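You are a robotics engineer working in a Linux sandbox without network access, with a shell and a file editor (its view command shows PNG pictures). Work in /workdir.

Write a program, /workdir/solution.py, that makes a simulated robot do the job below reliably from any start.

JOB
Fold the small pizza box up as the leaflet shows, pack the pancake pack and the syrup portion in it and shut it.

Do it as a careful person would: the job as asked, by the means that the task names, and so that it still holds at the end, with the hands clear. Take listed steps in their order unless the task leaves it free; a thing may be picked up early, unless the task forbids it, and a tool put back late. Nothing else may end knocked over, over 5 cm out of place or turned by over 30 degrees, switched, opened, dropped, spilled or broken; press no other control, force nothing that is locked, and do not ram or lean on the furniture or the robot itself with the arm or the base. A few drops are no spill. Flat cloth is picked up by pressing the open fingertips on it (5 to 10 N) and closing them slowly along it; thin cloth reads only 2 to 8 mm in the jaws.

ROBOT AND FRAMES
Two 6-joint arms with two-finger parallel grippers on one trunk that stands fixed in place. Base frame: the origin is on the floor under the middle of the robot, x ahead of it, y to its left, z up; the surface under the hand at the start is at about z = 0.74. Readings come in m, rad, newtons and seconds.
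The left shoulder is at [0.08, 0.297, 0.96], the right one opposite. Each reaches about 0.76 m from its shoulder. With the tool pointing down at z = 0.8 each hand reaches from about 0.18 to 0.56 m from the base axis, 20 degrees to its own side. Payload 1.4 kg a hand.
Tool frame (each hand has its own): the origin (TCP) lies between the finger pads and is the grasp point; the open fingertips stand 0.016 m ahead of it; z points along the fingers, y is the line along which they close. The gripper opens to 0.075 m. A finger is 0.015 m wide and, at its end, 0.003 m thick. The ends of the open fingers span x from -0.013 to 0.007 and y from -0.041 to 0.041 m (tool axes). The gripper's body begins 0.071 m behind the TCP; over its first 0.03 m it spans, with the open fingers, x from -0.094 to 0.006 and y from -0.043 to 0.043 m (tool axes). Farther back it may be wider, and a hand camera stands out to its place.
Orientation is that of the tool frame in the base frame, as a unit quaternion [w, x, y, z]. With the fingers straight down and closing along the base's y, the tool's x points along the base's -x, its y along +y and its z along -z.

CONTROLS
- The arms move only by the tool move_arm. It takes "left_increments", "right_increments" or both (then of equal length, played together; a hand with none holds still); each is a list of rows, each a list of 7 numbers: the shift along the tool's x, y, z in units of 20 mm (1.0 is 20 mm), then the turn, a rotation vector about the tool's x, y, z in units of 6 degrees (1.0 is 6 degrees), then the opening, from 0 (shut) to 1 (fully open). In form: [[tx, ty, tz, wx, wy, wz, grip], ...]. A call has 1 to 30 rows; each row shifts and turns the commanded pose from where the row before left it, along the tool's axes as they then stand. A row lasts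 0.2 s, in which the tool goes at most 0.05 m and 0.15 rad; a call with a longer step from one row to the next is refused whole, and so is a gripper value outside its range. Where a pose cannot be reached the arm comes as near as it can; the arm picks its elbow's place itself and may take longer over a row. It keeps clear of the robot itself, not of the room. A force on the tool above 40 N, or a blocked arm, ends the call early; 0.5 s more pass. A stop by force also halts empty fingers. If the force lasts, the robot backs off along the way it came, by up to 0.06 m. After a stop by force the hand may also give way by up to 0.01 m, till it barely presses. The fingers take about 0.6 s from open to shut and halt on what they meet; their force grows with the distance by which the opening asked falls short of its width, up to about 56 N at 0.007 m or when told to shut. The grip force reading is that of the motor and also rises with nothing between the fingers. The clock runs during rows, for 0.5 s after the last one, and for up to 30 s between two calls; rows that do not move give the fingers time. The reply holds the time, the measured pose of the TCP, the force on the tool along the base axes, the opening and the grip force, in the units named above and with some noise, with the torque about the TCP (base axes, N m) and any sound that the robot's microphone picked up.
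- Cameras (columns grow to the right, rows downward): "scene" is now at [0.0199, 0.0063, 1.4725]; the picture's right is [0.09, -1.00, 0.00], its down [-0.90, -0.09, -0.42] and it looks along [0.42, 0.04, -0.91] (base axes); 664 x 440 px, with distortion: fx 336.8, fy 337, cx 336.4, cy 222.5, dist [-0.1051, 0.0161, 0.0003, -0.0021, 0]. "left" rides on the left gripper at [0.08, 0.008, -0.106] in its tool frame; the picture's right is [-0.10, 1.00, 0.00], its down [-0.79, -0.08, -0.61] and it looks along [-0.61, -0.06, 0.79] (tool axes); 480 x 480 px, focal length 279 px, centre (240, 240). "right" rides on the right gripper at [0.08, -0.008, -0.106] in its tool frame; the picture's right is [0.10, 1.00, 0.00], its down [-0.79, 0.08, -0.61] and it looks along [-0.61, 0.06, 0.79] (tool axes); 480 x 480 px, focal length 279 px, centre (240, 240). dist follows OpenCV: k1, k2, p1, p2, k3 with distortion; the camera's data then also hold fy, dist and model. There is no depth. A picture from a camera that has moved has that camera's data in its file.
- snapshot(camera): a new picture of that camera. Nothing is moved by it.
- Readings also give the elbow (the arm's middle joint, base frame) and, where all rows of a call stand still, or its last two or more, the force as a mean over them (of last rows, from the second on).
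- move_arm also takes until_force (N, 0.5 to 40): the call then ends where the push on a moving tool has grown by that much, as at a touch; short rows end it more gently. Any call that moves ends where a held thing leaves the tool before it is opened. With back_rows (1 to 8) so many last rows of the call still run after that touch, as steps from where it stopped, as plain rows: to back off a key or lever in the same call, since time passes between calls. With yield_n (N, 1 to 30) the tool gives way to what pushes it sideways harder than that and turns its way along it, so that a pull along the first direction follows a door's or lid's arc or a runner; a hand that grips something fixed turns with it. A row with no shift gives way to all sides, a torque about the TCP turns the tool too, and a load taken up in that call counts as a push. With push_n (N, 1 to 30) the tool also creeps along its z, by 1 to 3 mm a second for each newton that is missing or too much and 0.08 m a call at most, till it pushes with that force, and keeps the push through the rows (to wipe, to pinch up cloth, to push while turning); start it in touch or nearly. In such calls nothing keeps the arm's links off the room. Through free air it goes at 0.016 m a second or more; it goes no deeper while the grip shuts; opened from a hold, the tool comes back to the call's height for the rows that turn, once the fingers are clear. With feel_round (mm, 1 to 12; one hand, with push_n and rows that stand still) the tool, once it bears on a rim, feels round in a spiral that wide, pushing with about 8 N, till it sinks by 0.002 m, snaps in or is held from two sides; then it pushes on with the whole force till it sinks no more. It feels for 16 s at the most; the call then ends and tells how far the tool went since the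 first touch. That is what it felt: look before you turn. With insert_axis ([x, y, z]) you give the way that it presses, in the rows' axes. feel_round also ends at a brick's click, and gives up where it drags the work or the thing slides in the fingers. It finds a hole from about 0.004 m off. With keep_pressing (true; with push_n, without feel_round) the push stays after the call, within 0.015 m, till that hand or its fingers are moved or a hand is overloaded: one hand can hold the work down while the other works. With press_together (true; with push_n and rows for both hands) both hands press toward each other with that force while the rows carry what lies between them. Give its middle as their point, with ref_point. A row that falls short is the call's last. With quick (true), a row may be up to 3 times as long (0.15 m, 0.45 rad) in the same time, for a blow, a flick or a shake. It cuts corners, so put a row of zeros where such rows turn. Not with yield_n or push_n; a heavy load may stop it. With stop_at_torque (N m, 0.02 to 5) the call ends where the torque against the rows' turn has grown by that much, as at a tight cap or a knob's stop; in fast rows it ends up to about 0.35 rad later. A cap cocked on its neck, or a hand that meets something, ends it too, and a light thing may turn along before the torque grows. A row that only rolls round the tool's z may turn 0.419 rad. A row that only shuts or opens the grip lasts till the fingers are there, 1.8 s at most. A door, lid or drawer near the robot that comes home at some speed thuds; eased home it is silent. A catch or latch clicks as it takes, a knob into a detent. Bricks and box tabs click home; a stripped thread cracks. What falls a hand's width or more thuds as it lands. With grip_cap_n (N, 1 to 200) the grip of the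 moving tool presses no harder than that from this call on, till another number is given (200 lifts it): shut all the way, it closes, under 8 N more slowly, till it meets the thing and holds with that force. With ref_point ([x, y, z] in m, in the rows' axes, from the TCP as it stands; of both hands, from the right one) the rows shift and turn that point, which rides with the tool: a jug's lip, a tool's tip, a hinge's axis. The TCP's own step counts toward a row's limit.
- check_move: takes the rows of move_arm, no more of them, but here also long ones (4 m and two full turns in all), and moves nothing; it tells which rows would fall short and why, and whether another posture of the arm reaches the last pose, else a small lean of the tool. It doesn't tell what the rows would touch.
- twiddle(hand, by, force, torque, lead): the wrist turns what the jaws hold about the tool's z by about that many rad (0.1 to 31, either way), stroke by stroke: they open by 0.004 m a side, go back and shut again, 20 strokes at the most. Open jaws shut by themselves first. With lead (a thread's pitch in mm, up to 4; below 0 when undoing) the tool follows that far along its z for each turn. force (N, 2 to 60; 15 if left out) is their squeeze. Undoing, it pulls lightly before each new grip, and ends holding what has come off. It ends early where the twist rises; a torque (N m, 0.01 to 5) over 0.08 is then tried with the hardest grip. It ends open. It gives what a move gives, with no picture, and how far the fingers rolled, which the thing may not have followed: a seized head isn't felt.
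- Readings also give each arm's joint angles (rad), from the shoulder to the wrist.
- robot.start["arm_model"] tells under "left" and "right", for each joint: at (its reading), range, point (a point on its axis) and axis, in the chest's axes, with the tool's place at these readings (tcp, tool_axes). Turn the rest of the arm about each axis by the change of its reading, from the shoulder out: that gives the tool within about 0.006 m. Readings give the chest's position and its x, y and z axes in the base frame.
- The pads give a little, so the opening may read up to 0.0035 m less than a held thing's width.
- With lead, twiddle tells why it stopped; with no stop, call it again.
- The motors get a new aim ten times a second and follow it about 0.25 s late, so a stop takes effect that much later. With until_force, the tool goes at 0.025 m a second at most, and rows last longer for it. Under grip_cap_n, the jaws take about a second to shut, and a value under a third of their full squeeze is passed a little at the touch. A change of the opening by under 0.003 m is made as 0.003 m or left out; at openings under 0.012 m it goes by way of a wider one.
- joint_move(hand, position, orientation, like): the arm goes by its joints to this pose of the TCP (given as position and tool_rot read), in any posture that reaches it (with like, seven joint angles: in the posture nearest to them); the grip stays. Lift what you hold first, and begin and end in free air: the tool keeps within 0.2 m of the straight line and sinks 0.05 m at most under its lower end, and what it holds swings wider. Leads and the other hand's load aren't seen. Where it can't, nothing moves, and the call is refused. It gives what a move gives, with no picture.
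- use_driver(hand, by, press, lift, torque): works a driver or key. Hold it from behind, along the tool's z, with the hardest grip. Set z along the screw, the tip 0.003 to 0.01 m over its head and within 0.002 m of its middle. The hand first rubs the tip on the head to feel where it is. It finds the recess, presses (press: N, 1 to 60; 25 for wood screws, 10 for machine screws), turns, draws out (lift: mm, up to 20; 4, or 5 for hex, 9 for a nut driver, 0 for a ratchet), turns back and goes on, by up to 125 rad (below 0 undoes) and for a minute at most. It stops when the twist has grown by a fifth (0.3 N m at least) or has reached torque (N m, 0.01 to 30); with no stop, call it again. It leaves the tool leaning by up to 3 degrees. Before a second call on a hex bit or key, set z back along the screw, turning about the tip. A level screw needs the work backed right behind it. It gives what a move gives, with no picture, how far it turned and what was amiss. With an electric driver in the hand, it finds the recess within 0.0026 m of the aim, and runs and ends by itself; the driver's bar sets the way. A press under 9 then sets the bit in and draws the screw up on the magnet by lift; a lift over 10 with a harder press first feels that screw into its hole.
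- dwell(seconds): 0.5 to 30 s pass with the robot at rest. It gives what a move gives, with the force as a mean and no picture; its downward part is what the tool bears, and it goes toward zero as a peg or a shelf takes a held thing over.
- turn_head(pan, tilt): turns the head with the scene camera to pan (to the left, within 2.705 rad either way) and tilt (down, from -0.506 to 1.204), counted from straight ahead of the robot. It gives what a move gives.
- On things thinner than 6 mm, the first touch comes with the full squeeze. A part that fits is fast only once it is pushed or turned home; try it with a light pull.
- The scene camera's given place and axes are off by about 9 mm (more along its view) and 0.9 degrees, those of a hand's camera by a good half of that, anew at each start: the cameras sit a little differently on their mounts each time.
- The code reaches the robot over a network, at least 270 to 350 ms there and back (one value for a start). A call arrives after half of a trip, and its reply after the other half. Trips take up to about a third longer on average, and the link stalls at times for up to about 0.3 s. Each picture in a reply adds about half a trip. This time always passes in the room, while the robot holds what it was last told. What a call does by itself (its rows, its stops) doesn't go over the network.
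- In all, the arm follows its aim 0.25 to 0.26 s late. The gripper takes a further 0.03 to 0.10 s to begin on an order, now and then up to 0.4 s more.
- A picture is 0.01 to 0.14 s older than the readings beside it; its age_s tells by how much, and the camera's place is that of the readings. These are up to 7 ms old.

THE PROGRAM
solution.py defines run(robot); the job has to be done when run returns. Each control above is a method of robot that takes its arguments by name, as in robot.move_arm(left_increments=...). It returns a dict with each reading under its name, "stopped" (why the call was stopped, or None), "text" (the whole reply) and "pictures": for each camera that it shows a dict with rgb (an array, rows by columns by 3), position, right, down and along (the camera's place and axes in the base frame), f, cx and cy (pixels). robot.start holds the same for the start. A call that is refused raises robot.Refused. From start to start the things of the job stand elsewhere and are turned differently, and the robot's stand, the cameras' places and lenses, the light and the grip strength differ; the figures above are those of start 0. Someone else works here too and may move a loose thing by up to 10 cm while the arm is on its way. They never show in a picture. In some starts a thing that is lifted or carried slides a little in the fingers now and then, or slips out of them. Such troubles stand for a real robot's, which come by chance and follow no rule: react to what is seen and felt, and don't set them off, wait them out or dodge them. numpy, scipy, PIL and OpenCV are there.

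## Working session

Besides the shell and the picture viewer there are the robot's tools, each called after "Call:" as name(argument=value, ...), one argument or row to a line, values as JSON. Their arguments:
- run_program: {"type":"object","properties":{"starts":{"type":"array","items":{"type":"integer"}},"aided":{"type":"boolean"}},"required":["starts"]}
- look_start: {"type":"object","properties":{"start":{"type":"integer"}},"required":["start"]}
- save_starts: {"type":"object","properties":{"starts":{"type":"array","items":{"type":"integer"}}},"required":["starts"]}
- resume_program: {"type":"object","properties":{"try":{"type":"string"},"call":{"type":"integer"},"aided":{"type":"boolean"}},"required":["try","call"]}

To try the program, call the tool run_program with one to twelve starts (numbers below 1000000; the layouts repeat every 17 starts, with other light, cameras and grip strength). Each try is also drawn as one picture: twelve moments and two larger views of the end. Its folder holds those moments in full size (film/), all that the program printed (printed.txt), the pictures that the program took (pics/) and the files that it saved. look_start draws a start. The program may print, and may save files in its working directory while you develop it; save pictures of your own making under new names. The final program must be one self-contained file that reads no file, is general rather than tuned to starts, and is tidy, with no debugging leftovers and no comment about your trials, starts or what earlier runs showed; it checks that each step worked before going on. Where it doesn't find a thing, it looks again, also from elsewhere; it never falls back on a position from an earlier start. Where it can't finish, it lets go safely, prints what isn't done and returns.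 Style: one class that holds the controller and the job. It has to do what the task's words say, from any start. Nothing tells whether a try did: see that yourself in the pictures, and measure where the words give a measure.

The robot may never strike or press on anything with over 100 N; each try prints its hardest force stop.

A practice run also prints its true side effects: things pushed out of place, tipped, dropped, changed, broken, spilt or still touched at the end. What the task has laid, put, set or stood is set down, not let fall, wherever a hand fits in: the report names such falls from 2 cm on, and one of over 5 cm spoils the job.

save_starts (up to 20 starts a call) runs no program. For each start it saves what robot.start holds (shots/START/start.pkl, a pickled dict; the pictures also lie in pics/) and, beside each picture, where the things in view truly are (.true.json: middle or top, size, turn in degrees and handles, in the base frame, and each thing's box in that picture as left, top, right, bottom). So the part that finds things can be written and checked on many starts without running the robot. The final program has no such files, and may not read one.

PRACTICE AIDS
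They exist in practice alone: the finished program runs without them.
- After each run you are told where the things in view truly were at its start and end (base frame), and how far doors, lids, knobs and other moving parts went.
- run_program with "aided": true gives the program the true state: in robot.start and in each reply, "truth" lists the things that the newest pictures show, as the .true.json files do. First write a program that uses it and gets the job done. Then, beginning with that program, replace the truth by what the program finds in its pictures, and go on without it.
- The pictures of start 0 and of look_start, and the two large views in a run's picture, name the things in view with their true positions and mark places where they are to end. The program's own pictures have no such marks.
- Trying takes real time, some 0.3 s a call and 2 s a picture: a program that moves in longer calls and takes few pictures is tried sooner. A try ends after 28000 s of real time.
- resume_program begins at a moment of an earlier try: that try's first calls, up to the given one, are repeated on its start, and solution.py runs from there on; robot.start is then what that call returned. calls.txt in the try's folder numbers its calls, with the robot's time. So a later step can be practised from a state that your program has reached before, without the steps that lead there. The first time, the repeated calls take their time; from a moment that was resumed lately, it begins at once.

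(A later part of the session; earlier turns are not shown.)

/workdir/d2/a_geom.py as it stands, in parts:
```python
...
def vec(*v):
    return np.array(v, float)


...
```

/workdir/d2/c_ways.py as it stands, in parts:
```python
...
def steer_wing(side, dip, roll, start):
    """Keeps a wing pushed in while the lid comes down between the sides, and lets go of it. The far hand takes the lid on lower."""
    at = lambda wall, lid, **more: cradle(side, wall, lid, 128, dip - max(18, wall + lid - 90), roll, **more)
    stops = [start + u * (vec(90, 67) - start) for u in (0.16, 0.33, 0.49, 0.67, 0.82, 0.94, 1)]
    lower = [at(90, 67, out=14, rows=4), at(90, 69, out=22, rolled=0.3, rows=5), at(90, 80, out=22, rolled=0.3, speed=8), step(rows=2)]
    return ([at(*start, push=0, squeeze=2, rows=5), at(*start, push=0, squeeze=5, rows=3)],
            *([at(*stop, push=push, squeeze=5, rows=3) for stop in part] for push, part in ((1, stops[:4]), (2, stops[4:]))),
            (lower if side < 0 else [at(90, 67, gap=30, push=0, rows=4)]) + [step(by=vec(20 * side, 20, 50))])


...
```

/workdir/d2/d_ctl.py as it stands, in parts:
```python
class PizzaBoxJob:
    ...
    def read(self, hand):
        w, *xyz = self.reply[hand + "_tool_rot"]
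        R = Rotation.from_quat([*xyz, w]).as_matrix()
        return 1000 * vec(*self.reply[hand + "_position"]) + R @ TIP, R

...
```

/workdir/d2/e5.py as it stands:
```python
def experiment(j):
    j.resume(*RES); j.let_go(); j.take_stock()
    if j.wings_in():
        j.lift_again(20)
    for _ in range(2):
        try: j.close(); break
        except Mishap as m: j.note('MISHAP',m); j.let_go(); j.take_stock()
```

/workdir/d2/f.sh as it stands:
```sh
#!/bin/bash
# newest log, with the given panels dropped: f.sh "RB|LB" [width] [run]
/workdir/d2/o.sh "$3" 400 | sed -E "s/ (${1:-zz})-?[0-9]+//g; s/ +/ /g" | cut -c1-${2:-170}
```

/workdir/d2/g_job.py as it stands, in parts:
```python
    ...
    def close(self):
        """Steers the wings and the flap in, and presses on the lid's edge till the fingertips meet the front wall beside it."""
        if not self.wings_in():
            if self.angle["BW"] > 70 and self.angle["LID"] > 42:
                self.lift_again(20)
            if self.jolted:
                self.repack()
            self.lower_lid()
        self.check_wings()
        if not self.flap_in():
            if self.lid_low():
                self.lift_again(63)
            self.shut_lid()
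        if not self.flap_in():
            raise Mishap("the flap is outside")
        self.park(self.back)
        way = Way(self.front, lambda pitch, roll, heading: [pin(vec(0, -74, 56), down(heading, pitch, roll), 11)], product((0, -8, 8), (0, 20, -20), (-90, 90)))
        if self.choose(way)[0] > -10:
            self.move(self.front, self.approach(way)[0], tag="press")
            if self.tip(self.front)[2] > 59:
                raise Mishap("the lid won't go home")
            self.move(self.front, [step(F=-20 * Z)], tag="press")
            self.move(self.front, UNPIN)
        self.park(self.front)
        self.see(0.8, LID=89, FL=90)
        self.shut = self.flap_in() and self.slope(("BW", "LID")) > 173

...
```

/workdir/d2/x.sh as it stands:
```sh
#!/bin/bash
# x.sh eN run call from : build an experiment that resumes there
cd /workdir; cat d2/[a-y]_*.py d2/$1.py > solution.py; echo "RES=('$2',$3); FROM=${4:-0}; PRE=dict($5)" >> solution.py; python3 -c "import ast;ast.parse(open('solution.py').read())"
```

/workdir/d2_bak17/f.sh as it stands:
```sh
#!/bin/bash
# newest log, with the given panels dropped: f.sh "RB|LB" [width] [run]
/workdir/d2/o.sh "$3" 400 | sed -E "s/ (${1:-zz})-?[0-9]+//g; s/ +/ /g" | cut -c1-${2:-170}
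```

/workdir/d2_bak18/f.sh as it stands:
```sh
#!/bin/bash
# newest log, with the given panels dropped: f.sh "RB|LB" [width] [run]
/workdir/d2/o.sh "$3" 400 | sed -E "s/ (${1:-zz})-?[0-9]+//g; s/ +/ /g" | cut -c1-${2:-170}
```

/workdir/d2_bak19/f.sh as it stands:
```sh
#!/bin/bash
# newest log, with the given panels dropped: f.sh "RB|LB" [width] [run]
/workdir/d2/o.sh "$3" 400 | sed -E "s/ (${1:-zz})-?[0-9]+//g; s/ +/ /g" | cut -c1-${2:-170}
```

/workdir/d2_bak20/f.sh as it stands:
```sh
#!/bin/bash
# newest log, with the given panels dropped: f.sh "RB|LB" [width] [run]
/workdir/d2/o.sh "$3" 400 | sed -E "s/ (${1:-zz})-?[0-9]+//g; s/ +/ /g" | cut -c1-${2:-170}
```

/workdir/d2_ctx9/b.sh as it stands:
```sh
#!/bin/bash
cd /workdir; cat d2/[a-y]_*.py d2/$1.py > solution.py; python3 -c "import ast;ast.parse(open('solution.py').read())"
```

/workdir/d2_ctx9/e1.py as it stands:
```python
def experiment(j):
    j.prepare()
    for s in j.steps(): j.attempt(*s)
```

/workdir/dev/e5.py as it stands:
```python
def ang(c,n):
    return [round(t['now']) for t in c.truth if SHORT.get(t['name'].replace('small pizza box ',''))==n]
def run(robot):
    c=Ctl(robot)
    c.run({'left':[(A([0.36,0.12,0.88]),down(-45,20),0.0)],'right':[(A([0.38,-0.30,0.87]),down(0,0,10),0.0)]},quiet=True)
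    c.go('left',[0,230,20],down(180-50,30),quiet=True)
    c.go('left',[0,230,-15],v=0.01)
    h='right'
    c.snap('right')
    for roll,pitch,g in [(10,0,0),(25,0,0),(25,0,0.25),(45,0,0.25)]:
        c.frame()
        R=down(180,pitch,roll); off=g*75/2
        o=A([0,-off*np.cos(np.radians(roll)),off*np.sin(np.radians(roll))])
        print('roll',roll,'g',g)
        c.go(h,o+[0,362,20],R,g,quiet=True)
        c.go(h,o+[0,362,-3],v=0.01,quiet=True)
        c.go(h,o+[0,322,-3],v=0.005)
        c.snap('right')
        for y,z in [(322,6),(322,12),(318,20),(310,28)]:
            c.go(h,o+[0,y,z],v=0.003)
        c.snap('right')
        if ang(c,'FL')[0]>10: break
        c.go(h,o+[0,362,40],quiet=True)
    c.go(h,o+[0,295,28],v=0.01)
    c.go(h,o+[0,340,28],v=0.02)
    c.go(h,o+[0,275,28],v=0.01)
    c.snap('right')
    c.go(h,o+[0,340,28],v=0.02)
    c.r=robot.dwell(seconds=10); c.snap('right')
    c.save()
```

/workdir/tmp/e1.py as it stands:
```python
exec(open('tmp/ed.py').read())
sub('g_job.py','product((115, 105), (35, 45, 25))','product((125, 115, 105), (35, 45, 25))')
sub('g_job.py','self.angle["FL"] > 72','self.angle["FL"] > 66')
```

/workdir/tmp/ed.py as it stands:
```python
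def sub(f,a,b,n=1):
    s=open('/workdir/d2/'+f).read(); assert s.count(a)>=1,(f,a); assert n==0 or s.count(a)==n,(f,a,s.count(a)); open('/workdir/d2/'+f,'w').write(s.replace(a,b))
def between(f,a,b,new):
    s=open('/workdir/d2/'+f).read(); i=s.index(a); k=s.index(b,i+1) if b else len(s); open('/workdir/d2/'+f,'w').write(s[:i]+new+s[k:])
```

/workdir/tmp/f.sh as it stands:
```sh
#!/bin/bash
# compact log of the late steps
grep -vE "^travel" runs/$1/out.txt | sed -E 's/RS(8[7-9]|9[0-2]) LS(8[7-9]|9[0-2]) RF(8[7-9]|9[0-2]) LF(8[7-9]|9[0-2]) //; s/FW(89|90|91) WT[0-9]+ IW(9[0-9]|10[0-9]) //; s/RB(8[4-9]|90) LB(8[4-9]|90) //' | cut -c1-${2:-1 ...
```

Call:
resume_program(
  try="133_start35",
  call=435,
  aided=true,
)

```text
start 35: the program ran to its end; ended at 1313 s after 57 calls; force stops 0; side effects: none; picture: runs/137_start35/film.png
truly, at the start (base frame, m): small pizza box middle [0.297, -0.009, 0.741], turned -164.0 degrees; pancake pack middle [0.425, 0.231, 0.751], turned 146.0 degrees; small pizza box inside top [0.297, -0.011, 0.743], turned -164.0 degrees; syrup portion middle [0.314, -0.401, 0.749], turned -133.0 degrees; small pizza box lid middle [0.358, -0.22, 0.741], turned to 0.0 degrees (shut 90.0, open 0.0); small pizza box right lid wing middle [0.266, -0.25, 0.741], turned to 0.0 degrees (shut 90.0, open 0.0); small pizza box back wall middle [0.328, -0.117, 0.741], turned to -0.0 degrees (shut 90.0, open 0.0); small pizza box right back ear middle [0.225, -0.146, 0.741], turned to 0.0 degrees (shut 90.0, open 0.0); small pizza box lid flap middle [0.386, -0.318, 0.741], turned to 0.0 degrees (shut 90.0, open 0.0); small pizza box front wall middle [0.265, 0.099, 0.741], turned to -0.0 degrees (shut 90.0, open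 0.0); small pizza box left lid wing middle [0.452, -0.196, 0.741], turned to 0.0 degrees (shut 90.0, open 0.0); small pizza box wall top middle [0.257, 0.126, 0.741], turned to -0.0 degrees (shut 90.0, open 0.0); small pizza box right front ear middle [0.162, 0.069, 0.741], turned to -0.0 degrees (shut 90.0, open 0.0); small pizza box right side middle [0.194, -0.039, 0.741], turned to 0.0 degrees (shut 90.0, open 0.0); small pizza box inner wall middle [0.249, 0.154, 0.741], turned to 0.0 degrees (shut 90.0, open 0.0); small pizza box left back ear middle [0.431, -0.087, 0.741], turned to 0.0 degrees (shut 90.0, open 0.0)
truly, at the end (base frame, m): small pizza box middle [0.303, 0.327, 0.741], turned -124.0 degrees; pancake pack middle [0.293, 0.294, 0.754], turned 146.0 degrees; syrup portion middle [0.332, 0.361, 0.752], turned -76.0 degrees; small pizza box wall top middle [0.234, 0.375, 0.793], turned to 79.7 degrees (shut 90.0, open 0.0); small pizza box inner wall middle [0.237, 0.372, 0.769], turned to 99.4 degrees (shut 90.0, open 0.0); small pizza box left side middle [0.349, 0.395, 0.767], turned to 88.6 degrees (shut 90.0, open 0.0); small pizza box lid flap middle [0.412, 0.252, 0.954], turned to 54.4 degrees (shut 90.0, open 0.0); small pizza box left lid wing middle [0.452, 0.333, 0.864], turned to 53.8 degrees (shut 90.0, open 0.0); small pizza box lid middle [0.414, 0.251, 0.858], turned to 35.7 degrees (shut 90.0, open 0.0); small pizza box right side middle [0.257, 0.26, 0.767], turned to 90.3 degrees (shut 90.0, open 0.0); small pizza box right lid wing middle [0.353, 0.194, 0.865], turned to 75.8 degrees (shut 90.0, open 0.0)
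truly, parts that move: small pizza box lid turns from 90 (shut) to 0 (open) degrees: 0 at the start, 0 to 75.2 on the way, 35.7 at the end; small pizza box right lid wing turns from 90 (shut) to 0 (open) degrees: 0 at the start, 0 to 133.7 on the way, 75.8 at the end; small pizza box back wall turns from 90 (shut) to 0 (open) degrees: -0 at the start, -0 to 90.5 on the way, 45.4 at the end; small pizza box right back ear turns from 90 (shut) to 0 (open) degrees: 0 at the start, 0 to 90 on the way, 87.1 at the end; small pizza box lid flap turns from 90 (shut) to 0 (open) degrees: 0 at the start, 0 to 55.2 on the way, 54.4 at the end; small pizza box front wall turns from 90 (shut) to 0 (open) degrees: -0 at the start, -0 to 89.6 on the way, 89.5 at the end; small pizza box left lid wing turns from 90 (shut) to 0 (open) degrees: 0 at the start, 0 to 87.5 on the way, 53.8 at the end; small pizza box wall top turns from 90 (shut) to 0 (open) degrees: -0 at the start, -0 to 80.2 on the way, 79.7 at the end
```

```bash
cd /workdir; tmp/f.sh 137_start35 200 | grep -v inbox | tail -n +5 | head -44
```

```text
   see[448] box[361 63] y154 BW47 LID36 RW67 LW64 FL54 sh0.98 ERR RW+11 LW+5 FL+5
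   see[454] box[361 63] y154 BW47 LID36 RW67 LW64 FL54 sh0.98 ERR RW+10
take[455] l[-1 -81 30] e[-1 2 0] F[0 0 -1] w9/26 | box[360 61] y154 BW46 LID36 RW67 LW64 FL54  
  # choose 0
   see[459] box[360 61] y154 BW46 LID36 RW67 LW64 FL54 sh0.98 ERR RW+8
rise[461] r[-62 74 171] e[-1 0 3] F[-2 0 0] w75/0 | box[360 61] y154 BW58 LID44 RW66 LW64 FL54  
   see[465] box[362 64] y154 BW57 LID43 RW66 LW64 FL54 sh0.98 ERR RW+5
near[470] l[69 80 168] e[1 2 -1] F[0 -1 0] w75/0 | box[362 64] y154 BW58 LID44 RW66 LW64 FL54  
wings[471] r[-46 74 171] e[-12 1 3] F[8 -1 -1] w75/0 l[61 78 166] e[7 -1 -3] F[-8 1 1] w51/2 | box[363 66] y158 BW62 LID50 RW82 LW64 FL54  
wings[472] r[-36 -12 133] e[-3 -2 8] F[2 -3 -2] w75/0 l[47 -9 135] e[-7 -3 4] F[-2 -1 0] w51/1 | box[368 122] y172 BW70 LID54 RW129 LW62 FL54  
wings[473] r[-38 -42 107] e[-4 -5 17] F[4 -1 -4] w75/0 r[-3 2 1] l[40 -34 112] e[-14 0 16] F[-6 -1 -4] w51/1 r[0 4 1] | box[365 136] y-175 BW70 LID64 RW134 LW56 FL54  
  # MISHAP the lid has caught
   see[481] box[347 173] y-158 BW71 LID48 RW76 LW54 FL54 sh-0.01 ERR lost
   see[485] box[303 327] y-124 BW45 LID36 RW76 LW54 FL54 sh-1.03 ERR lost
   see[490] box[303 327] y-124 BW45 LID36 RW76 LW54 FL54 sh-0.14 ERR lost
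UNFINISHED the box is not to be seen
END robot 1279 s, real 225 s, cpu 81 s, calls 490
```

```bash
cd /workdir; cat > tmp/e.py <<'E'
exec(open('tmp/ed.py').read())
sub('c_ways.py','''    stops = [start + u * (vec(90, 67) - start)''','''    start = start + 0.17 * (90 - start[0]) * vec(1, 0.7)
    stops = [start + u * (vec(90, 67) - start)''')
E
python3 tmp/e.py; sed -i 's/for _ in range(2):/for _ in range(1):/; s/; j.let_go(); j.take_stock()$/; j.let_go(); j.take_stock()/' d2/e5.py; d2/x.sh e5 133_start35 435 13
```

```text
(no output)
```

Call:
resume_program(
  try="133_start35",
  call=435,
  aided=true,
)

```text
start 35: the program ran to its end; ended at 1312 s after 74 calls; force stops 0; side effects: none; picture: runs/138_start35/film.png
truly, at the start (base frame, m): small pizza box middle [0.297, -0.009, 0.741], turned -164.0 degrees; pancake pack middle [0.425, 0.231, 0.751], turned 146.0 degrees; small pizza box inside top [0.297, -0.011, 0.743], turned -164.0 degrees; syrup portion middle [0.314, -0.401, 0.749], turned -133.0 degrees; small pizza box lid middle [0.358, -0.22, 0.741], turned to 0.0 degrees (shut 90.0, open 0.0); small pizza box right lid wing middle [0.266, -0.25, 0.741], turned to 0.0 degrees (shut 90.0, open 0.0); small pizza box back wall middle [0.328, -0.117, 0.741], turned to -0.0 degrees (shut 90.0, open 0.0); small pizza box right back ear middle [0.225, -0.146, 0.741], turned to 0.0 degrees (shut 90.0, open 0.0); small pizza box lid flap middle [0.386, -0.318, 0.741], turned to 0.0 degrees (shut 90.0, open 0.0); small pizza box front wall middle [0.265, 0.099, 0.741], turned to -0.0 degrees (shut 90.0, open 0.0); small pizza box left lid wing middle [0.452, -0.196, 0.741], turned to 0.0 degrees (shut 90.0, open 0.0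); small pizza box wall top middle [0.257, 0.126, 0.741], turned to -0.0 degrees (shut 90.0, open 0.0); small pizza box right front ear middle [0.162, 0.069, 0.741], turned to -0.0 degrees (shut 90.0, open 0.0); small pizza box right side middle [0.194, -0.039, 0.741], turned to 0.0 degrees (shut 90.0, open 0.0); small pizza box inner wall middle [0.249, 0.154, 0.741], turned to 0.0 degrees (shut 90.0, open 0.0); small pizza box left back ear middle [0.431, -0.087, 0.741], turned to 0.0 degrees (shut 90.0, open 0.0)
truly, at the end (base frame, m): small pizza box middle [0.359, 0.079, 0.741], turned 151.0 degrees; small pizza box wall top middle [0.4, 0.151, 0.793], turned to 88.7 degrees (shut 90.0, open 0.0); small pizza box right side middle [0.288, 0.119, 0.767], turned to 89.3 degrees (shut 90.0, open 0.0); small pizza box front wall middle [0.401, 0.154, 0.767], turned to 89.5 degrees (shut 90.0, open 0.0); small pizza box right lid wing middle [0.289, 0.113, 0.773], turned to 87.8 degrees (shut 90.0, open 0.0); small pizza box lid flap middle [0.396, 0.144, 0.772], turned to 86.0 degrees (shut 90.0, open 0.0); small pizza box inner wall middle [0.398, 0.148, 0.767], turned to 91.8 degrees (shut 90.0, open 0.0); small pizza box lid middle [0.355, 0.072, 0.792], turned to 92.4 degrees (shut 90.0, open 0.0)
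truly, parts that move: small pizza box lid turns from 90 (shut) to 0 (open) degrees: 0 at the start, 0 to 92.4 on the way, 92.4 at the end; small pizza box right lid wing turns from 90 (shut) to 0 (open) degrees: 0 at the start, 0 to 106.7 on the way, 87.8 at the end; small pizza box back wall turns from 90 (shut) to 0 (open) degrees: -0 at the start, -0 to 90.5 on the way, 87.6 at the end; small pizza box right back ear turns from 90 (shut) to 0 (open) degrees: 0 at the start, 0 to 90 on the way, 89.3 at the end; small pizza box lid flap turns from 90 (shut) to 0 (open) degrees: 0 at the start, 0 to 113.5 on the way, 86 at the end; small pizza box front wall turns from 90 (shut) to 0 (open) degrees: -0 at the start, -0 to 89.6 on the way, 89.5 at the end; small pizza box left lid wing turns from 90 (shut) to 0 (open) degrees: 0 at the start, 0 to 92.8 on the way, 86.9 at the end; small pizza box wall top turns from 90 (shut) to 0 (open) degrees: -0 at the start, -0 to 88.7 on the way, 88.7 at the end
```

```bash
cd /workdir; tmp/f.sh 138_start35 200 | grep -v inbox | tail -n +9 | head -30
```

```text
   see[459] box[360 61] y154 BW46 LID36 RW67 LW64 FL54 sh0.98 ERR RW+7
rise[461] r[-62 73 172] e[-1 -1 4] F[0 0 0] w75/0 | box[360 61] y154 BW58 LID44 RW66 LW64 FL54  
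   see[465] box[360 61] y154 BW58 LID44 RW66 LW64 FL54 sh0.98 
near[470] l[69 79 168] e[1 2 -1] F[2 -1 -1] w75/0 | box[360 61] y154 BW58 LID44 RW66 LW64 FL54  
wings[471] r[-44 49 166] e[-11 0 4] F[6 0 -2] w75/0 l[58 57 162] e[4 0 -3] F[-5 1 2] w51/2 | box[361 62] y156 BW67 LID50 RW103 LW92 FL54  
wings[472] r[-40 -18 126] e[-6 -3 6] F[5 -2 -1] w75/0 l[57 -14 121] e[3 -3 -5] F[-4 0 1] w51/1 | box[360 66] y154 BW85 LID62 RW107 LW93 FL54  
wings[473] r[-36 -40 95] e[-3 -3 5] F[3 -1 -2] w75/0 l[61 -38 88] e[7 -4 -8] F[-3 1 0] w51/1 | box[357 71] y152 BW90 LID72 RW103 LW93 FL54  
wings[474] r[-82 -19 123] e[-2 1 0] F[0 0 0] w75/0 l[83 -16 136] e[0 2 -2] F[0 0 -1] w75/0 | box[355 72] y151 BW90 LID77 RW87 LW87 FL54  
   see[477] box[355 72] y151 BW90 LID77 RW87 LW87 FL54 sh0.91 
reopen[483] l[-1 -113 120] e[-1 3 0] F[-1 -1 0] w75/0 | box[354 70] y151 BW86 LID69 RW87 LW87 FL54  
   see[485] box[354 70] y151 BW86 LID69 RW87 LW87 FL54 sh0.97 
stop[490] r[-2 96 31] e[-2 1 3] F[0 -1 -1] w75/0 | box[354 71] y151 BW87 LID67 RW87 LW87 FL54  
lip[495] l[-1 -60 119] e[-1 2 1] F[-1 0 0] w75/0 | box[354 72] y151 BW87 LID66 RW87 LW87 FL54  
shut[496] r[-2 88 34] e[-2 -5 6] F[-1 -3 0] w75/0 l[0 -42 58] e[0 3 0] F[0 3 -2] w60/1 | box[356 76] y151 BW89 LID84 RW88 LW87 FL114  
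shut[497] r[-1 92 32] e[-1 -1 4] F[0 0 0] w75/0 l[-1 -42 69] e[-1 14 9] F[-1 3 -9] w75/3 r[5 0 0] | box[360 82] y151 t2 z0.744 BW87 LID84 RW88 LW87 FL105  
shut[498] r[0 133 89] e[0 0 1] F[-1 1 0] w75/0 l[1 -53 105] e[1 3 -5] F[0 0 0] w74/0 | box[360 82] y151 BW86 LID80 RW87 LW87 FL92  
   see[501] box[360 82] y151 BW86 LID80 RW87 LW87 FL92 sh0.94 
press[504] l[-2 -75 55] e[-2 -1 -1] F[0 0 -12] | box[359 79] y151 BW88 LID92 RW88 LW87 FL88  
press[505] l[-1 -74 54] e[-1 0 -2] F[-2 -1 -20] | box[359 79] y151 BW88 LID92 RW88 LW87 FL86  
   see[508] box[359 79] y151 BW88 LID92 RW88 LW87 FL86 sh0.98 
END robot 1307 s, real 196 s, cpu 35 s, calls 508
```

```bash
cd /workdir; sed -i 's/self.lift_again(63)/self.lift_again(61)/' d2/g_job.py; d2/b.sh e1; cat d2/e1.py
```

```text
def experiment(j):
    j.let_go()
    for s in j.steps(): j.attempt(*s)
```

Call:
run_program(
  starts=[52,53,54,55,57,58,59,60,61,62,66,67],
  aided=true,
)

```text
start 52: the program ran to its end; ended at 1233 s after 486 calls; force stops 0; side effects: none; picture: runs/139_start52/film.png
truly, at the start (base frame, m): small pizza box middle [0.297, -0.009, 0.741], turned -164.0 degrees; pancake pack middle [0.425, 0.231, 0.751], turned 146.0 degrees; small pizza box inside top [0.297, -0.011, 0.743], turned -164.0 degrees; syrup portion middle [0.314, -0.401, 0.749], turned -133.0 degrees; small pizza box front wall middle [0.265, 0.099, 0.741], turned to -0.0 degrees (shut 90.0, open 0.0); small pizza box left front ear middle [0.368, 0.129, 0.741], turned to -0.0 degrees (shut 90.0, open 0.0); small pizza box wall top middle [0.257, 0.126, 0.741], turned to -0.0 degrees (shut 90.0, open 0.0); small pizza box inner wall middle [0.249, 0.154, 0.741], turned to 0.0 degrees (shut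 90.0, open 0.0); small pizza box left side middle [0.4, 0.021, 0.741], turned to -0.0 degrees (shut 90.0, open 0.0); small pizza box right back ear middle [0.225, -0.146, 0.741], turned to 0.0 degrees (shut 90.0, open 0.0); small pizza box back wall middle [0.328, -0.117, 0.741], turned to -0.0 degrees (shut 90.0, open 0.0); small pizza box right side middle [0.194, -0.039, 0.741], turned to 0.0 degrees (shut 90.0, open 0.0); small pizza box right lid wing middle [0.266, -0.25, 0.741], turned to 0.0 degrees (shut 90.0, open 0.0); small pizza box lid middle [0.358, -0.22, 0.741], turned to 0.0 degrees (shut 90.0, open 0.0); small pizza box left back ear middle [0.431, -0.087, 0.741], turned to 0.0 degrees (shut 90.0, open 0.0); small pizza box left lid wing middle [0.452, -0.196, 0.741], turned to 0.0 degrees (shut 90.0, open 0.0)
truly, at the end (base frame, m): small pizza box inside top [0.353, 0.097, 0.743], turned 159.0 degrees; small pizza box wall top middle [0.383, 0.177, 0.793], turned to 82.1 degrees (shut 90.0, open 0.0); small pizza box front wall middle [0.384, 0.18, 0.767], turned to 89.6 degrees (shut 90.0, open 0.0); small pizza box lid flap middle [0.38, 0.17, 0.772], turned to 86.9 degrees (shut 90.0, open 0.0); small pizza box inner wall middle [0.381, 0.174, 0.768], turned to 98.3 degrees (shut 90.0, open 0.0); small pizza box right side middle [0.277, 0.127, 0.767], turned to 89.2 degrees (shut 90.0, open 0.0); small pizza box right lid wing middle [0.279, 0.123, 0.773], turned to 87.8 degrees (shut 90.0, open 0.0); small pizza box lid middle [0.351, 0.092, 0.793], turned to 91.6 degrees (shut 90.0, open 0.0); small pizza box left lid wing middle [0.425, 0.068, 0.773], turned to 87.8 degrees (shut 90.0, open 0.0); small pizza box left side middle [0.43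, 0.07, 0.767], turned to 89.2 degrees (shut 90.0, open 0.0)
truly, parts that move: small pizza box front wall turns from 90 (shut) to 0 (open) degrees: -0 at the start, -0.2 to 90.5 on the way, 89.6 at the end; small pizza box left front ear turns from 90 (shut) to 0 (open) degrees: -0 at the start, -2.5 to 89.7 on the way, 89.6 at the end; small pizza box wall top turns from 90 (shut) to 0 (open) degrees: -0 at the start, -0.2 to 82.1 on the way, 82.1 at the end; small pizza box inner wall turns from 90 (shut) to 0 (open) degrees: 0 at the start, 0 to 112.6 on the way, 98.3 at the end; small pizza box left side turns from 90 (shut) to 0 (open) degrees: -0 at the start, -0 to 137.1 on the way, 89.2 at the end; small pizza box right back ear turns from 90 (shut) to 0 (open) degrees: 0 at the start, -2.6 to 147.1 on the way, 89.3 at the end; small pizza box back wall turns from 90 (shut) to 0 (open) degrees: -0 at the start, -1.6 to 90.5 on the way, 88.1 at the end; small pizza box right side turns from 90 (shut) to 0 (open) degrees: 0 at the start, 0 to 137 on the way, 89.2 at the end
folding the second side up: the way is blocked

start 53: the program ran to its end; ended at 1280 s after 496 calls; force stops 0; side effects: none; picture: runs/139_start53/film.png
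truly, at the start (base frame, m): small pizza box middle [0.497, 0.111, 0.741], turned -168.0 degrees; pancake pack middle [0.481, 0.466, 0.751], turned -114.0 degrees; small pizza box inside top [0.497, 0.109, 0.743], turned -168.0 degrees; syrup portion middle [0.405, -0.284, 0.749], turned -136.0 degrees; small pizza box right front ear middle [0.369, 0.199, 0.741], turned to -0.0 degrees (shut 90.0, open 0.0); small pizza box inner wall middle [0.462, 0.277, 0.741], turned to -0.0 degrees (shut 90.0, open 0.0); small pizza box right back ear middle [0.415, -0.02, 0.741], turned to 0.0 degrees (shut 90.0, open 0.0); small pizza box wall top middle [0.468, 0.249, 0.741], turned to -0.0 degrees (shut 90.0, open 0.0); small pizza box front wall middle [0.474, 0.221, 0.741], turned to -0.0 degrees (shut 90.0, open 0.0); small pizza box right lid wing middle [0.447, -0.127, 0.741], turned to 0.0 degrees (shut 90.0, open 0.0); small pizza box right side middle [0.392, 0.089, 0.741], turned to -0.0 degrees (shut 90.0, open 0.0); small pizza box back wall middle [0.519, 0.001, 0.741], turned to -0.0 degrees (shut 90.0, open 0.0); small pizza box lid middle [0.541, -0.104, 0.741], turned to 0.0 degrees (shut 90.0, open 0.0); small pizza box left front ear middle [0.579, 0.243, 0.741], turned to -0.0 degrees (shut 90.0, open 0.0); small pizza box lid flap middle [0.562, -0.204, 0.741], turned to 0.0 degrees (shut 90.0, open 0.0); small pizza box left side middle [0.602, 0.132, 0.741], turned to -0.0 degrees (shut 90.0, open 0.0)
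truly, at the end (base frame, m): small pizza box inside top [0.376, 0.123, 0.743], turned 172.0 degrees; small pizza box wall top middle [0.388, 0.207, 0.793], turned to 86.0 degrees (shut 90.0, open 0.0); small pizza box front wall middle [0.389, 0.21, 0.767], turned to 89.5 degrees (shut 90.0, open 0.0); small pizza box inner wall middle [0.388, 0.204, 0.768], turned to 94.4 degrees (shut 90.0, open 0.0); small pizza box lid flap middle [0.387, 0.2, 0.771], turned to 86.4 degrees (shut 90.0, open 0.0); small pizza box right side middle [0.296, 0.136, 0.767], turned to 89.2 degrees (shut 90.0, open 0.0); small pizza box right lid wing middle [0.299, 0.132, 0.773], turned to 87.8 degrees (shut 90.0, open 0.0); small pizza box lid middle [0.376, 0.118, 0.792], turned to 92.1 degrees (shut 90.0, open 0.0); small pizza box left lid wing middle [0.453, 0.11, 0.773], turned to 87.8 degrees (shut 90.0, open 0.0); small pizza box left side middle [0.458, 0.113, 0.767], turned to 89.2 degrees (shut 90.0, open 0.0)
truly, parts that move: small pizza box right front ear turns from 90 (shut) to 0 (open) degrees: -0 at the start, -3.5 to 95.6 on the way, 89.6 at the end; small pizza box inner wall turns from 90 (shut) to 0 (open) degrees: -0 at the start, -0.2 to 110.7 on the way, 94.4 at the end; small pizza box right back ear turns from 90 (shut) to 0 (open) degrees: 0 at the start, -3.5 to 140.4 on the way, 89.3 at the end; small pizza box wall top turns from 90 (shut) to 0 (open) degrees: -0 at the start, -1.4 to 87.9 on the way, 86 at the end; small pizza box front wall turns from 90 (shut) to 0 (open) degrees: -0 at the start, -0.9 to 90.5 on the way, 89.5 at the end; small pizza box right lid wing turns from 90 (shut) to 0 (open) degrees: 0 at the start, 0 to 112.4 on the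 way, 87.8 at the end; small pizza box right side turns from 90 (shut) to 0 (open) degrees: -0 at the start, -0 to 137.9 on the way, 89.2 at the end; small pizza box back wall turns from 90 (shut) to 0 (open) degrees: -0 at the start, -1.1 to 90.5 on the way, 87.9 at the end

start 54: the program ran to its end; ended at 1316 s after 508 calls; force stops 0; side effects: none; picture: runs/139_start54/film.png
truly, at the start (base frame, m): small pizza box middle [0.497, 0.044, 0.741], turned -149.0 degrees; pancake pack middle [0.475, 0.456, 0.751], turned 162.0 degrees; small pizza box inside top [0.498, 0.043, 0.743], turned -149.0 degrees; syrup portion middle [0.409, -0.278, 0.749], turned 78.0 degrees; small pizza box inner wall middle [0.409, 0.19, 0.741], turned to -0.0 degrees (shut 90.0, open 0.0); small pizza box wall top middle [0.424, 0.165, 0.741], turned to -0.0 degrees (shut 90.0, open 0.0); small pizza box front wall middle [0.439, 0.14, 0.741], turned to -0.0 degrees (shut 90.0, open 0.0); small pizza box right front ear middle [0.347, 0.085, 0.741], turned to -0.0 degrees (shut 90.0, open 0.0); small pizza box right side middle [0.405, -0.011, 0.741], turned to -0.0 degrees (shut 90.0, open 0.0); small pizza box right back ear middle [0.463, -0.107, 0.741], turned to 0.0 degrees (shut 90.0, open 0.0); small pizza box left front ear middle [0.53, 0.196, 0.741], turned to -0.0 degrees (shut 90.0, open 0.0); small pizza box right lid wing middle [0.529, -0.196, 0.741], turned to 0.0 degrees (shut 90.0, open 0.0); small pizza box back wall middle [0.555, -0.052, 0.741], turned to -0.0 degrees (shut 90.0, open 0.0); small pizza box left side middle [0.588, 0.1, 0.741], turned to -0.0 degrees (shut 90.0, open 0.0); small pizza box lid middle [0.61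, -0.143, 0.741], turned to 0.0 degrees (shut 90.0, open 0.0); small pizza box left back ear middle [0.646, 0.004, 0.741], turned to 0.0 degrees (shut 90.0, open 0.0)
truly, at the end (base frame, m): small pizza box middle [0.406, 0.156, 0.741], turned 165.0 degrees; small pizza box right front ear middle [0.376, 0.25, 0.767], turned to 89.6 degrees (shut 90.0, open 0.0); small pizza box wall top middle [0.427, 0.237, 0.793], turned to 87.7 degrees (shut 90.0, open 0.0); small pizza box front wall middle [0.428, 0.24, 0.767], turned to 89.5 degrees (shut 90.0, open 0.0); small pizza box lid flap middle [0.425, 0.229, 0.772], turned to 86.0 degrees (shut 90.0, open 0.0); small pizza box inner wall middle [0.426, 0.234, 0.768], turned to 92.8 degrees (shut 90.0, open 0.0); small pizza box right side middle [0.327, 0.177, 0.767], turned to 89.3 degrees (shut 90.0, open 0.0); small pizza box right lid wing middle [0.33, 0.172, 0.773], turned to 87.8 degrees (shut 90.0, open 0.0); small pizza box lid middle [0.404, 0.149, 0.792], turned to 92.4 degrees (shut 90.0, open 0.0); small pizza box left side middle [0.485, 0.135, 0.767], turned to 89.3 degrees (shut 90.0, open 0.0)
truly, parts that move: small pizza box inner wall turns from 90 (shut) to 0 (open) degrees: -0 at the start, -0 to 109.8 on the way, 92.8 at the end; small pizza box wall top turns from 90 (shut) to 0 (open) degrees: -0 at the start, -0.2 to 90.5 on the way, 87.7 at the end; small pizza box front wall turns from 90 (shut) to 0 (open) degrees: -0 at the start, -0.4 to 90.5 on the way, 89.5 at the end; small pizza box right front ear turns from 90 (shut) to 0 (open) degrees: -0 at the start, -3.5 to 95 on the way, 89.6 at the end; small pizza box right side turns from 90 (shut) to 0 (open) degrees: -0 at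 the start, -0 to 137.9 on the way, 89.3 at the end; small pizza box right back ear turns from 90 (shut) to 0 (open) degrees: 0 at the start, -3.4 to 146.2 on the way, 89.3 at the end; small pizza box left front ear turns from 90 (shut) to 0 (open) degrees: -0 at the start, -3.2 to 112.9 on the way, 89.6 at the end; small pizza box right lid wing turns from 90 (shut) to 0 (open) degrees: 0 at the start, -0.3 to 120.8 on the way, 87.8 at the end
packing the pancake pack: a hand was stopped

start 55: the program ran to its end; ended at 1093 s after 431 calls; force stops 0; side effects: none; picture: runs/139_start55/film.png
truly, at the start (base frame, m): small pizza box middle [0.417, 0.071, 0.741], turned 166.0 degrees; pancake pack middle [0.368, 0.398, 0.751], turned -38.0 degrees; small pizza box inside top [0.416, 0.069, 0.743], turned 166.0 degrees; syrup portion middle [0.554, -0.381, 0.749], turned 137.0 degrees; small pizza box right front ear middle [0.341, 0.206, 0.741], turned to -0.0 degrees (shut 90.0, open 0.0); small pizza box wall top middle [0.451, 0.208, 0.741], turned to -0.0 degrees (shut 90.0, open 0.0); small pizza box front wall middle [0.444, 0.18, 0.741], turned to -0.0 degrees (shut 90.0, open 0.0); small pizza box inner wall middle [0.458, 0.235, 0.741], turned to -0.0 degrees (shut 90.0, open 0.0); small pizza box right side middle [0.313, 0.097, 0.741], turned to -0.0 degrees (shut 90.0, open 0.0); small pizza box left front ear middle [0.548, 0.154, 0.741], turned to -0.0 degrees (shut 90.0, open 0.0); small pizza box left side middle [0.521, 0.045, 0.741], turned to -0.0 degrees (shut 90.0, open 0.0); small pizza box right back ear middle [0.286, -0.011, 0.741], turned to 0.0 degrees (shut 90.0, open 0.0); small pizza box back wall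 middle [0.389, -0.038, 0.741], turned to -0.0 degrees (shut 90.0, open 0.0); small pizza box lid flap middle [0.338, -0.241, 0.741], turned to 0.0 degrees (shut 90.0, open 0.0); leaflet middle [0.688, 0.049, 0.873], turned -96.0 degrees; small pizza box left back ear middle [0.493, -0.064, 0.741], turned to 0.0 degrees (shut 90.0, open 0.0)
truly, at the end (base frame, m): small pizza box inside top [0.418, 0.093, 0.743], turned 165.0 degrees; small pizza box wall top middle [0.44, 0.175, 0.793], turned to 86.8 degrees (shut 90.0, open 0.0); small pizza box front wall middle [0.44, 0.178, 0.767], turned to 89.5 degrees (shut 90.0, open 0.0); small pizza box lid flap middle [0.438, 0.168, 0.771], turned to 88.9 degrees (shut 90.0, open 0.0); small pizza box right side middle [0.339, 0.115, 0.767], turned to 89.2 degrees (shut 90.0, open 0.0); small pizza box right lid wing middle [0.342, 0.112, 0.773], turned to 87.8 degrees (shut 90.0, open 0.0); small pizza box lid middle [0.417, 0.089, 0.793], turned to 90.7 degrees (shut 90.0, open 0.0)
truly, parts that move: small pizza box right front ear turns from 90 (shut) to 0 (open) degrees: -0 at the start, -3.6 to 113.5 on the way, 89.6 at the end; small pizza box wall top turns from 90 (shut) to 0 (open) degrees: -0 at the start, -0.2 to 89.9 on the way, 86.8 at the end; small pizza box front wall turns from 90 (shut) to 0 (open) degrees: -0 at the start, -1.1 to 90.5 on the way, 89.5 at the end; small pizza box inner wall turns from 90 (shut) to 0 (open) degrees: -0 at the start, -0 to 111.1 on the way, 92.8 at the end; small pizza box right side turns from 90 (shut) to 0 (open) degrees: -0 at the start, -0 to 138.1 on the way, 89.2 at the end; small pizza box left front ear turns from 90 (shut) to 0 (open) degrees: -0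 at the start, -3.4 to 113.5 on the way, 89.6 at the end; small pizza box left side turns from 90 (shut) to 0 (open) degrees: -0 at the start, -0 to 137.9 on the way, 89.2 at the end; small pizza box right back ear turns from 90 (shut) to 0 (open) degrees: 0 at the start, -3.7 to 143 on the way, 89.3 at the end

start 57: the program ran to its end; ended at 1186 s after 469 calls; force stops 0; side effects: none; picture: runs/139_start57/film.png
truly, at the start (base frame, m): small pizza box middle [0.505, 0.11, 0.741], turned 149.0 degrees; pancake pack middle [0.412, 0.475, 0.751], turned -28.0 degrees; small pizza box inside top [0.504, 0.108, 0.743], turned 149.0 degrees; syrup portion middle [0.363, -0.302, 0.749], turned 160.0 degrees; small pizza box right lid wing middle [0.307, -0.031, 0.741], turned to 0.0 degrees (shut 90.0, open 0.0); small pizza box lid middle [0.392, -0.078, 0.741], turned to 0.0 degrees (shut 90.0, open 0.0); small pizza box lid flap middle [0.339, -0.166, 0.741], turned to 0.0 degrees (shut 90.0, open 0.0); small pizza box left lid wing middle [0.473, -0.131, 0.741], turned to 0.0 degrees (shut 90.0, open 0.0); small pizza box back wall middle [0.447, 0.013, 0.741], turned to -0.0 degrees (shut 90.0, open 0.0); small pizza box right back ear middle [0.356, 0.069, 0.741], turned to 0.0 degrees (shut 90.0, open 0.0); small pizza box right side middle [0.413, 0.165, 0.741], turned to -0.0 degrees (shut 90.0, open 0.0); small pizza box right front ear middle [0.471, 0.261, 0.741], turned to -0.0 degrees (shut 90.0, open 0.0); small pizza box left back ear middle [0.539, -0.041, 0.741], turned to 0.0 degrees (shut 90.0, open 0.0); small pizza box front wall middle [0.563, 0.206, 0.741], turned to -0.0 degrees (shut 90.0, open 0.0);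 small pizza box wall top middle [0.577, 0.231, 0.741], turned to -0.0 degrees (shut 90.0, open 0.0); small pizza box left side middle [0.597, 0.054, 0.741], turned to -0.0 degrees (shut 90.0, open 0.0)
truly, at the end (base frame, m): small pizza box right lid wing middle [0.423, 0.122, 0.77], turned to 87.9 degrees (shut 90.0, open 0.0); small pizza box wall top middle [0.531, 0.165, 0.793], turned to 85.5 degrees (shut 90.0, open 0.0); small pizza box front wall middle [0.533, 0.168, 0.767], turned to 89.5 degrees (shut 90.0, open 0.0); small pizza box inner wall middle [0.53, 0.163, 0.768], turned to 95.0 degrees (shut 90.0, open 0.0); small pizza box lid flap middle [0.528, 0.159, 0.767], turned to 85.1 degrees (shut 90.0, open 0.0); small pizza box lid middle [0.491, 0.085, 0.79], turned to 93.4 degrees (shut 90.0, open 0.0)
truly, parts that move: small pizza box right lid wing turns from 90 (shut) to 0 (open) degrees: 0 at the start, -0.2 to 121.3 on the way, 87.9 at the end; small pizza box lid turns from 90 (shut) to 0 (open) degrees: 0 at the start, -1.3 to 93.4 on the way, 93.4 at the end; small pizza box lid flap turns from 90 (shut) to 0 (open) degrees: 0 at the start, -6.1 to 106.4 on the way, 85.1 at the end; small pizza box left lid wing turns from 90 (shut) to 0 (open) degrees: 0 at the start, 0 to 115.7 on the way, 87.4 at the end; small pizza box back wall turns from 90 (shut) to 0 (open) degrees: -0 at the start, -1 to 90.5 on the way, 88.2 at the end; small pizza box right back ear turns from 90 (shut) to 0 (open) degrees: 0 at the start, -3.2 to 141 on the way, 89.2 at the end; small pizza box right side turns from 90 (shut) to 0 (open) degrees: -0 at the start, -0 to 137.6 on the way, 89.5 at the end; small pizza box right front ear turns from 90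 (shut) to 0 (open) degrees: -0 at the start, -3.1 to 114 on the way, 89.6 at the end

start 58: the program ran to its end; ended at 1390 s after 530 calls; force stops 0; side effects: none; picture: runs/139_start58/film.png
truly, at the start (base frame, m): small pizza box middle [0.417, 0.09, 0.741], turned -170.0 degrees; pancake pack middle [0.457, 0.484, 0.751], turned -104.0 degrees; small pizza box inside top [0.417, 0.089, 0.743], turned -170.0 degrees; syrup portion middle [0.323, -0.257, 0.749], turned 85.0 degrees; small pizza box right back ear middle [0.331, -0.038, 0.741], turned to 0.0 degrees (shut 90.0, open 0.0); small pizza box right lid wing middle [0.36, -0.146, 0.741], turned to 0.0 degrees (shut 90.0, open 0.0); small pizza box right side middle [0.311, 0.072, 0.741], turned to -0.0 degrees (shut 90.0, open 0.0); small pizza box right front ear middle [0.292, 0.183, 0.741], turned to -0.0 degrees (shut 90.0, open 0.0); small pizza box inner wall middle [0.388, 0.257, 0.741], turned to -0.0 degrees (shut 90.0, open 0.0); small pizza box wall top middle [0.393, 0.229, 0.741], turned to -0.0 degrees (shut 90.0, open 0.0); small pizza box front wall middle [0.398, 0.201, 0.741], turned to -0.0 degrees (shut 90.0, open 0.0); small pizza box back wall middle [0.436, -0.02, 0.741], turned to -0.0 degrees (shut 90.0, open 0.0); small pizza box lid middle [0.454, -0.126, 0.741], turned to 0.0 degrees (shut 90.0, open 0.0); small pizza box left front ear middle [0.503, 0.219, 0.741], turned to -0.0 degrees (shut 90.0, open 0.0); small pizza box lid flap middle [0.472, -0.227, 0.741], turned to 0.0 degrees (shut 90.0, open 0.0); small pizza box left side middle [0.522, 0.109, 0.741], turned to -0.0 degrees (shut 90.0, open 0.0)
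truly, at the end (base frame, m): small pizza box middle [0.378, 0.132, 0.741], turned 172.0 degrees; small pizza box wall top middle [0.39, 0.215, 0.793], turned to 86.3 degrees (shut 90.0, open 0.0); small pizza box front wall middle [0.39, 0.218, 0.767], turned to 89.5 degrees (shut 90.0, open 0.0); small pizza box inner wall middle [0.389, 0.211, 0.768], turned to 93.7 degrees (shut 90.0, open 0.0); small pizza box lid flap middle [0.389, 0.207, 0.772], turned to 87.2 degrees (shut 90.0, open 0.0); small pizza box right side middle [0.297, 0.143, 0.767], turned to 89.2 degrees (shut 90.0, open 0.0); small pizza box lid middle [0.377, 0.125, 0.793], turned to 91.7 degrees (shut 90.0, open 0.0)
truly, parts that move: small pizza box right back ear turns from 90 (shut) to 0 (open) degrees: 0 at the start, -3 to 146 on the way, 89.3 at the end; small pizza box right lid wing turns from 90 (shut) to 0 (open) degrees: 0 at the start, 0 to 110.8 on the way, 87.8 at the end; small pizza box right side turns from 90 (shut) to 0 (open) degrees: -0 at the start, -0 to 137.5 on the way, 89.2 at the end; small pizza box right front ear turns from 90 (shut) to 0 (open) degrees: -0 at the start, -1.1 to 95.4 on the way, 89.6 at the end; small pizza box inner wall turns from 90 (shut) to 0 (open) degrees: -0 at the start, -0 to 110.5 on the way, 93.7 at the end; small pizza box wall top turns from 90 (shut) to 0 (open) degrees: -0 at the start, -0.3 to 89 on the way, 86.3 at the end; small pizza box front wall turns from 90 (shut) to 0 (open) degrees: -0 at the start, -0.5 to 90.5 on the way, 89.5 at the end; small pizza box back wall turns from 90 (shut) to 0 (open) degrees: -0 at the start, -1 to 90.5 on the way, 88.2 at the end

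start 59: the program ran to its end; ended at 1113 s after 442 calls; force stops 0; side effects: none; picture: runs/139_start59/film.png
truly, at the start (base frame, m): small pizza box middle [0.444, 0.025, 0.741], turned 173.0 degrees; pancake pack middle [0.466, 0.273, 0.751], turned 180.0 degrees; small pizza box inside top [0.444, 0.024, 0.743], turned 173.0 degrees; syrup portion middle [0.527, -0.366, 0.749], turned -149.0 degrees; small pizza box right side middle [0.338, 0.039, 0.741], turned to -0.0 degrees (shut 90.0, open 0.0); small pizza box right front ear middle [0.352, 0.15, 0.741], turned to -0.0 degrees (shut 90.0, open 0.0); small pizza box front wall middle [0.458, 0.137, 0.741], turned to -0.0 degrees (shut 90.0, open 0.0); small pizza box wall top middle [0.462, 0.165, 0.741], turned to -0.0 degrees (shut 90.0, open 0.0); small pizza box right back ear middle [0.324, -0.072, 0.741], turned to 0.0 degrees (shut 90.0, open 0.0); small pizza box inner wall middle [0.466, 0.194, 0.741], turned to -0.0 degrees (shut 90.0, open 0.0); small pizza box back wall middle [0.43, -0.086, 0.741], turned to -0.0 degrees (shut 90.0, open 0.0); small pizza box left front ear middle [0.565, 0.123, 0.741], turned to -0.0 degrees (shut 90.0, open 0.0); small pizza box left side middle [0.551, 0.012, 0.741], turned to -0.0 degrees (shut 90.0, open 0.0); small pizza box lid flap middle [0.404, -0.294, 0.741], turned to 0.0 degrees (shut 90.0, open 0.0); small pizza box right lid wing middle [0.32, -0.183, 0.741], turned to 0.0 degrees (shut 90.0, open 0.0); small pizza box left back ear middle [0.536, -0.099, 0.741], turned to 0.0 degrees (shut 90.0, open 0.0)
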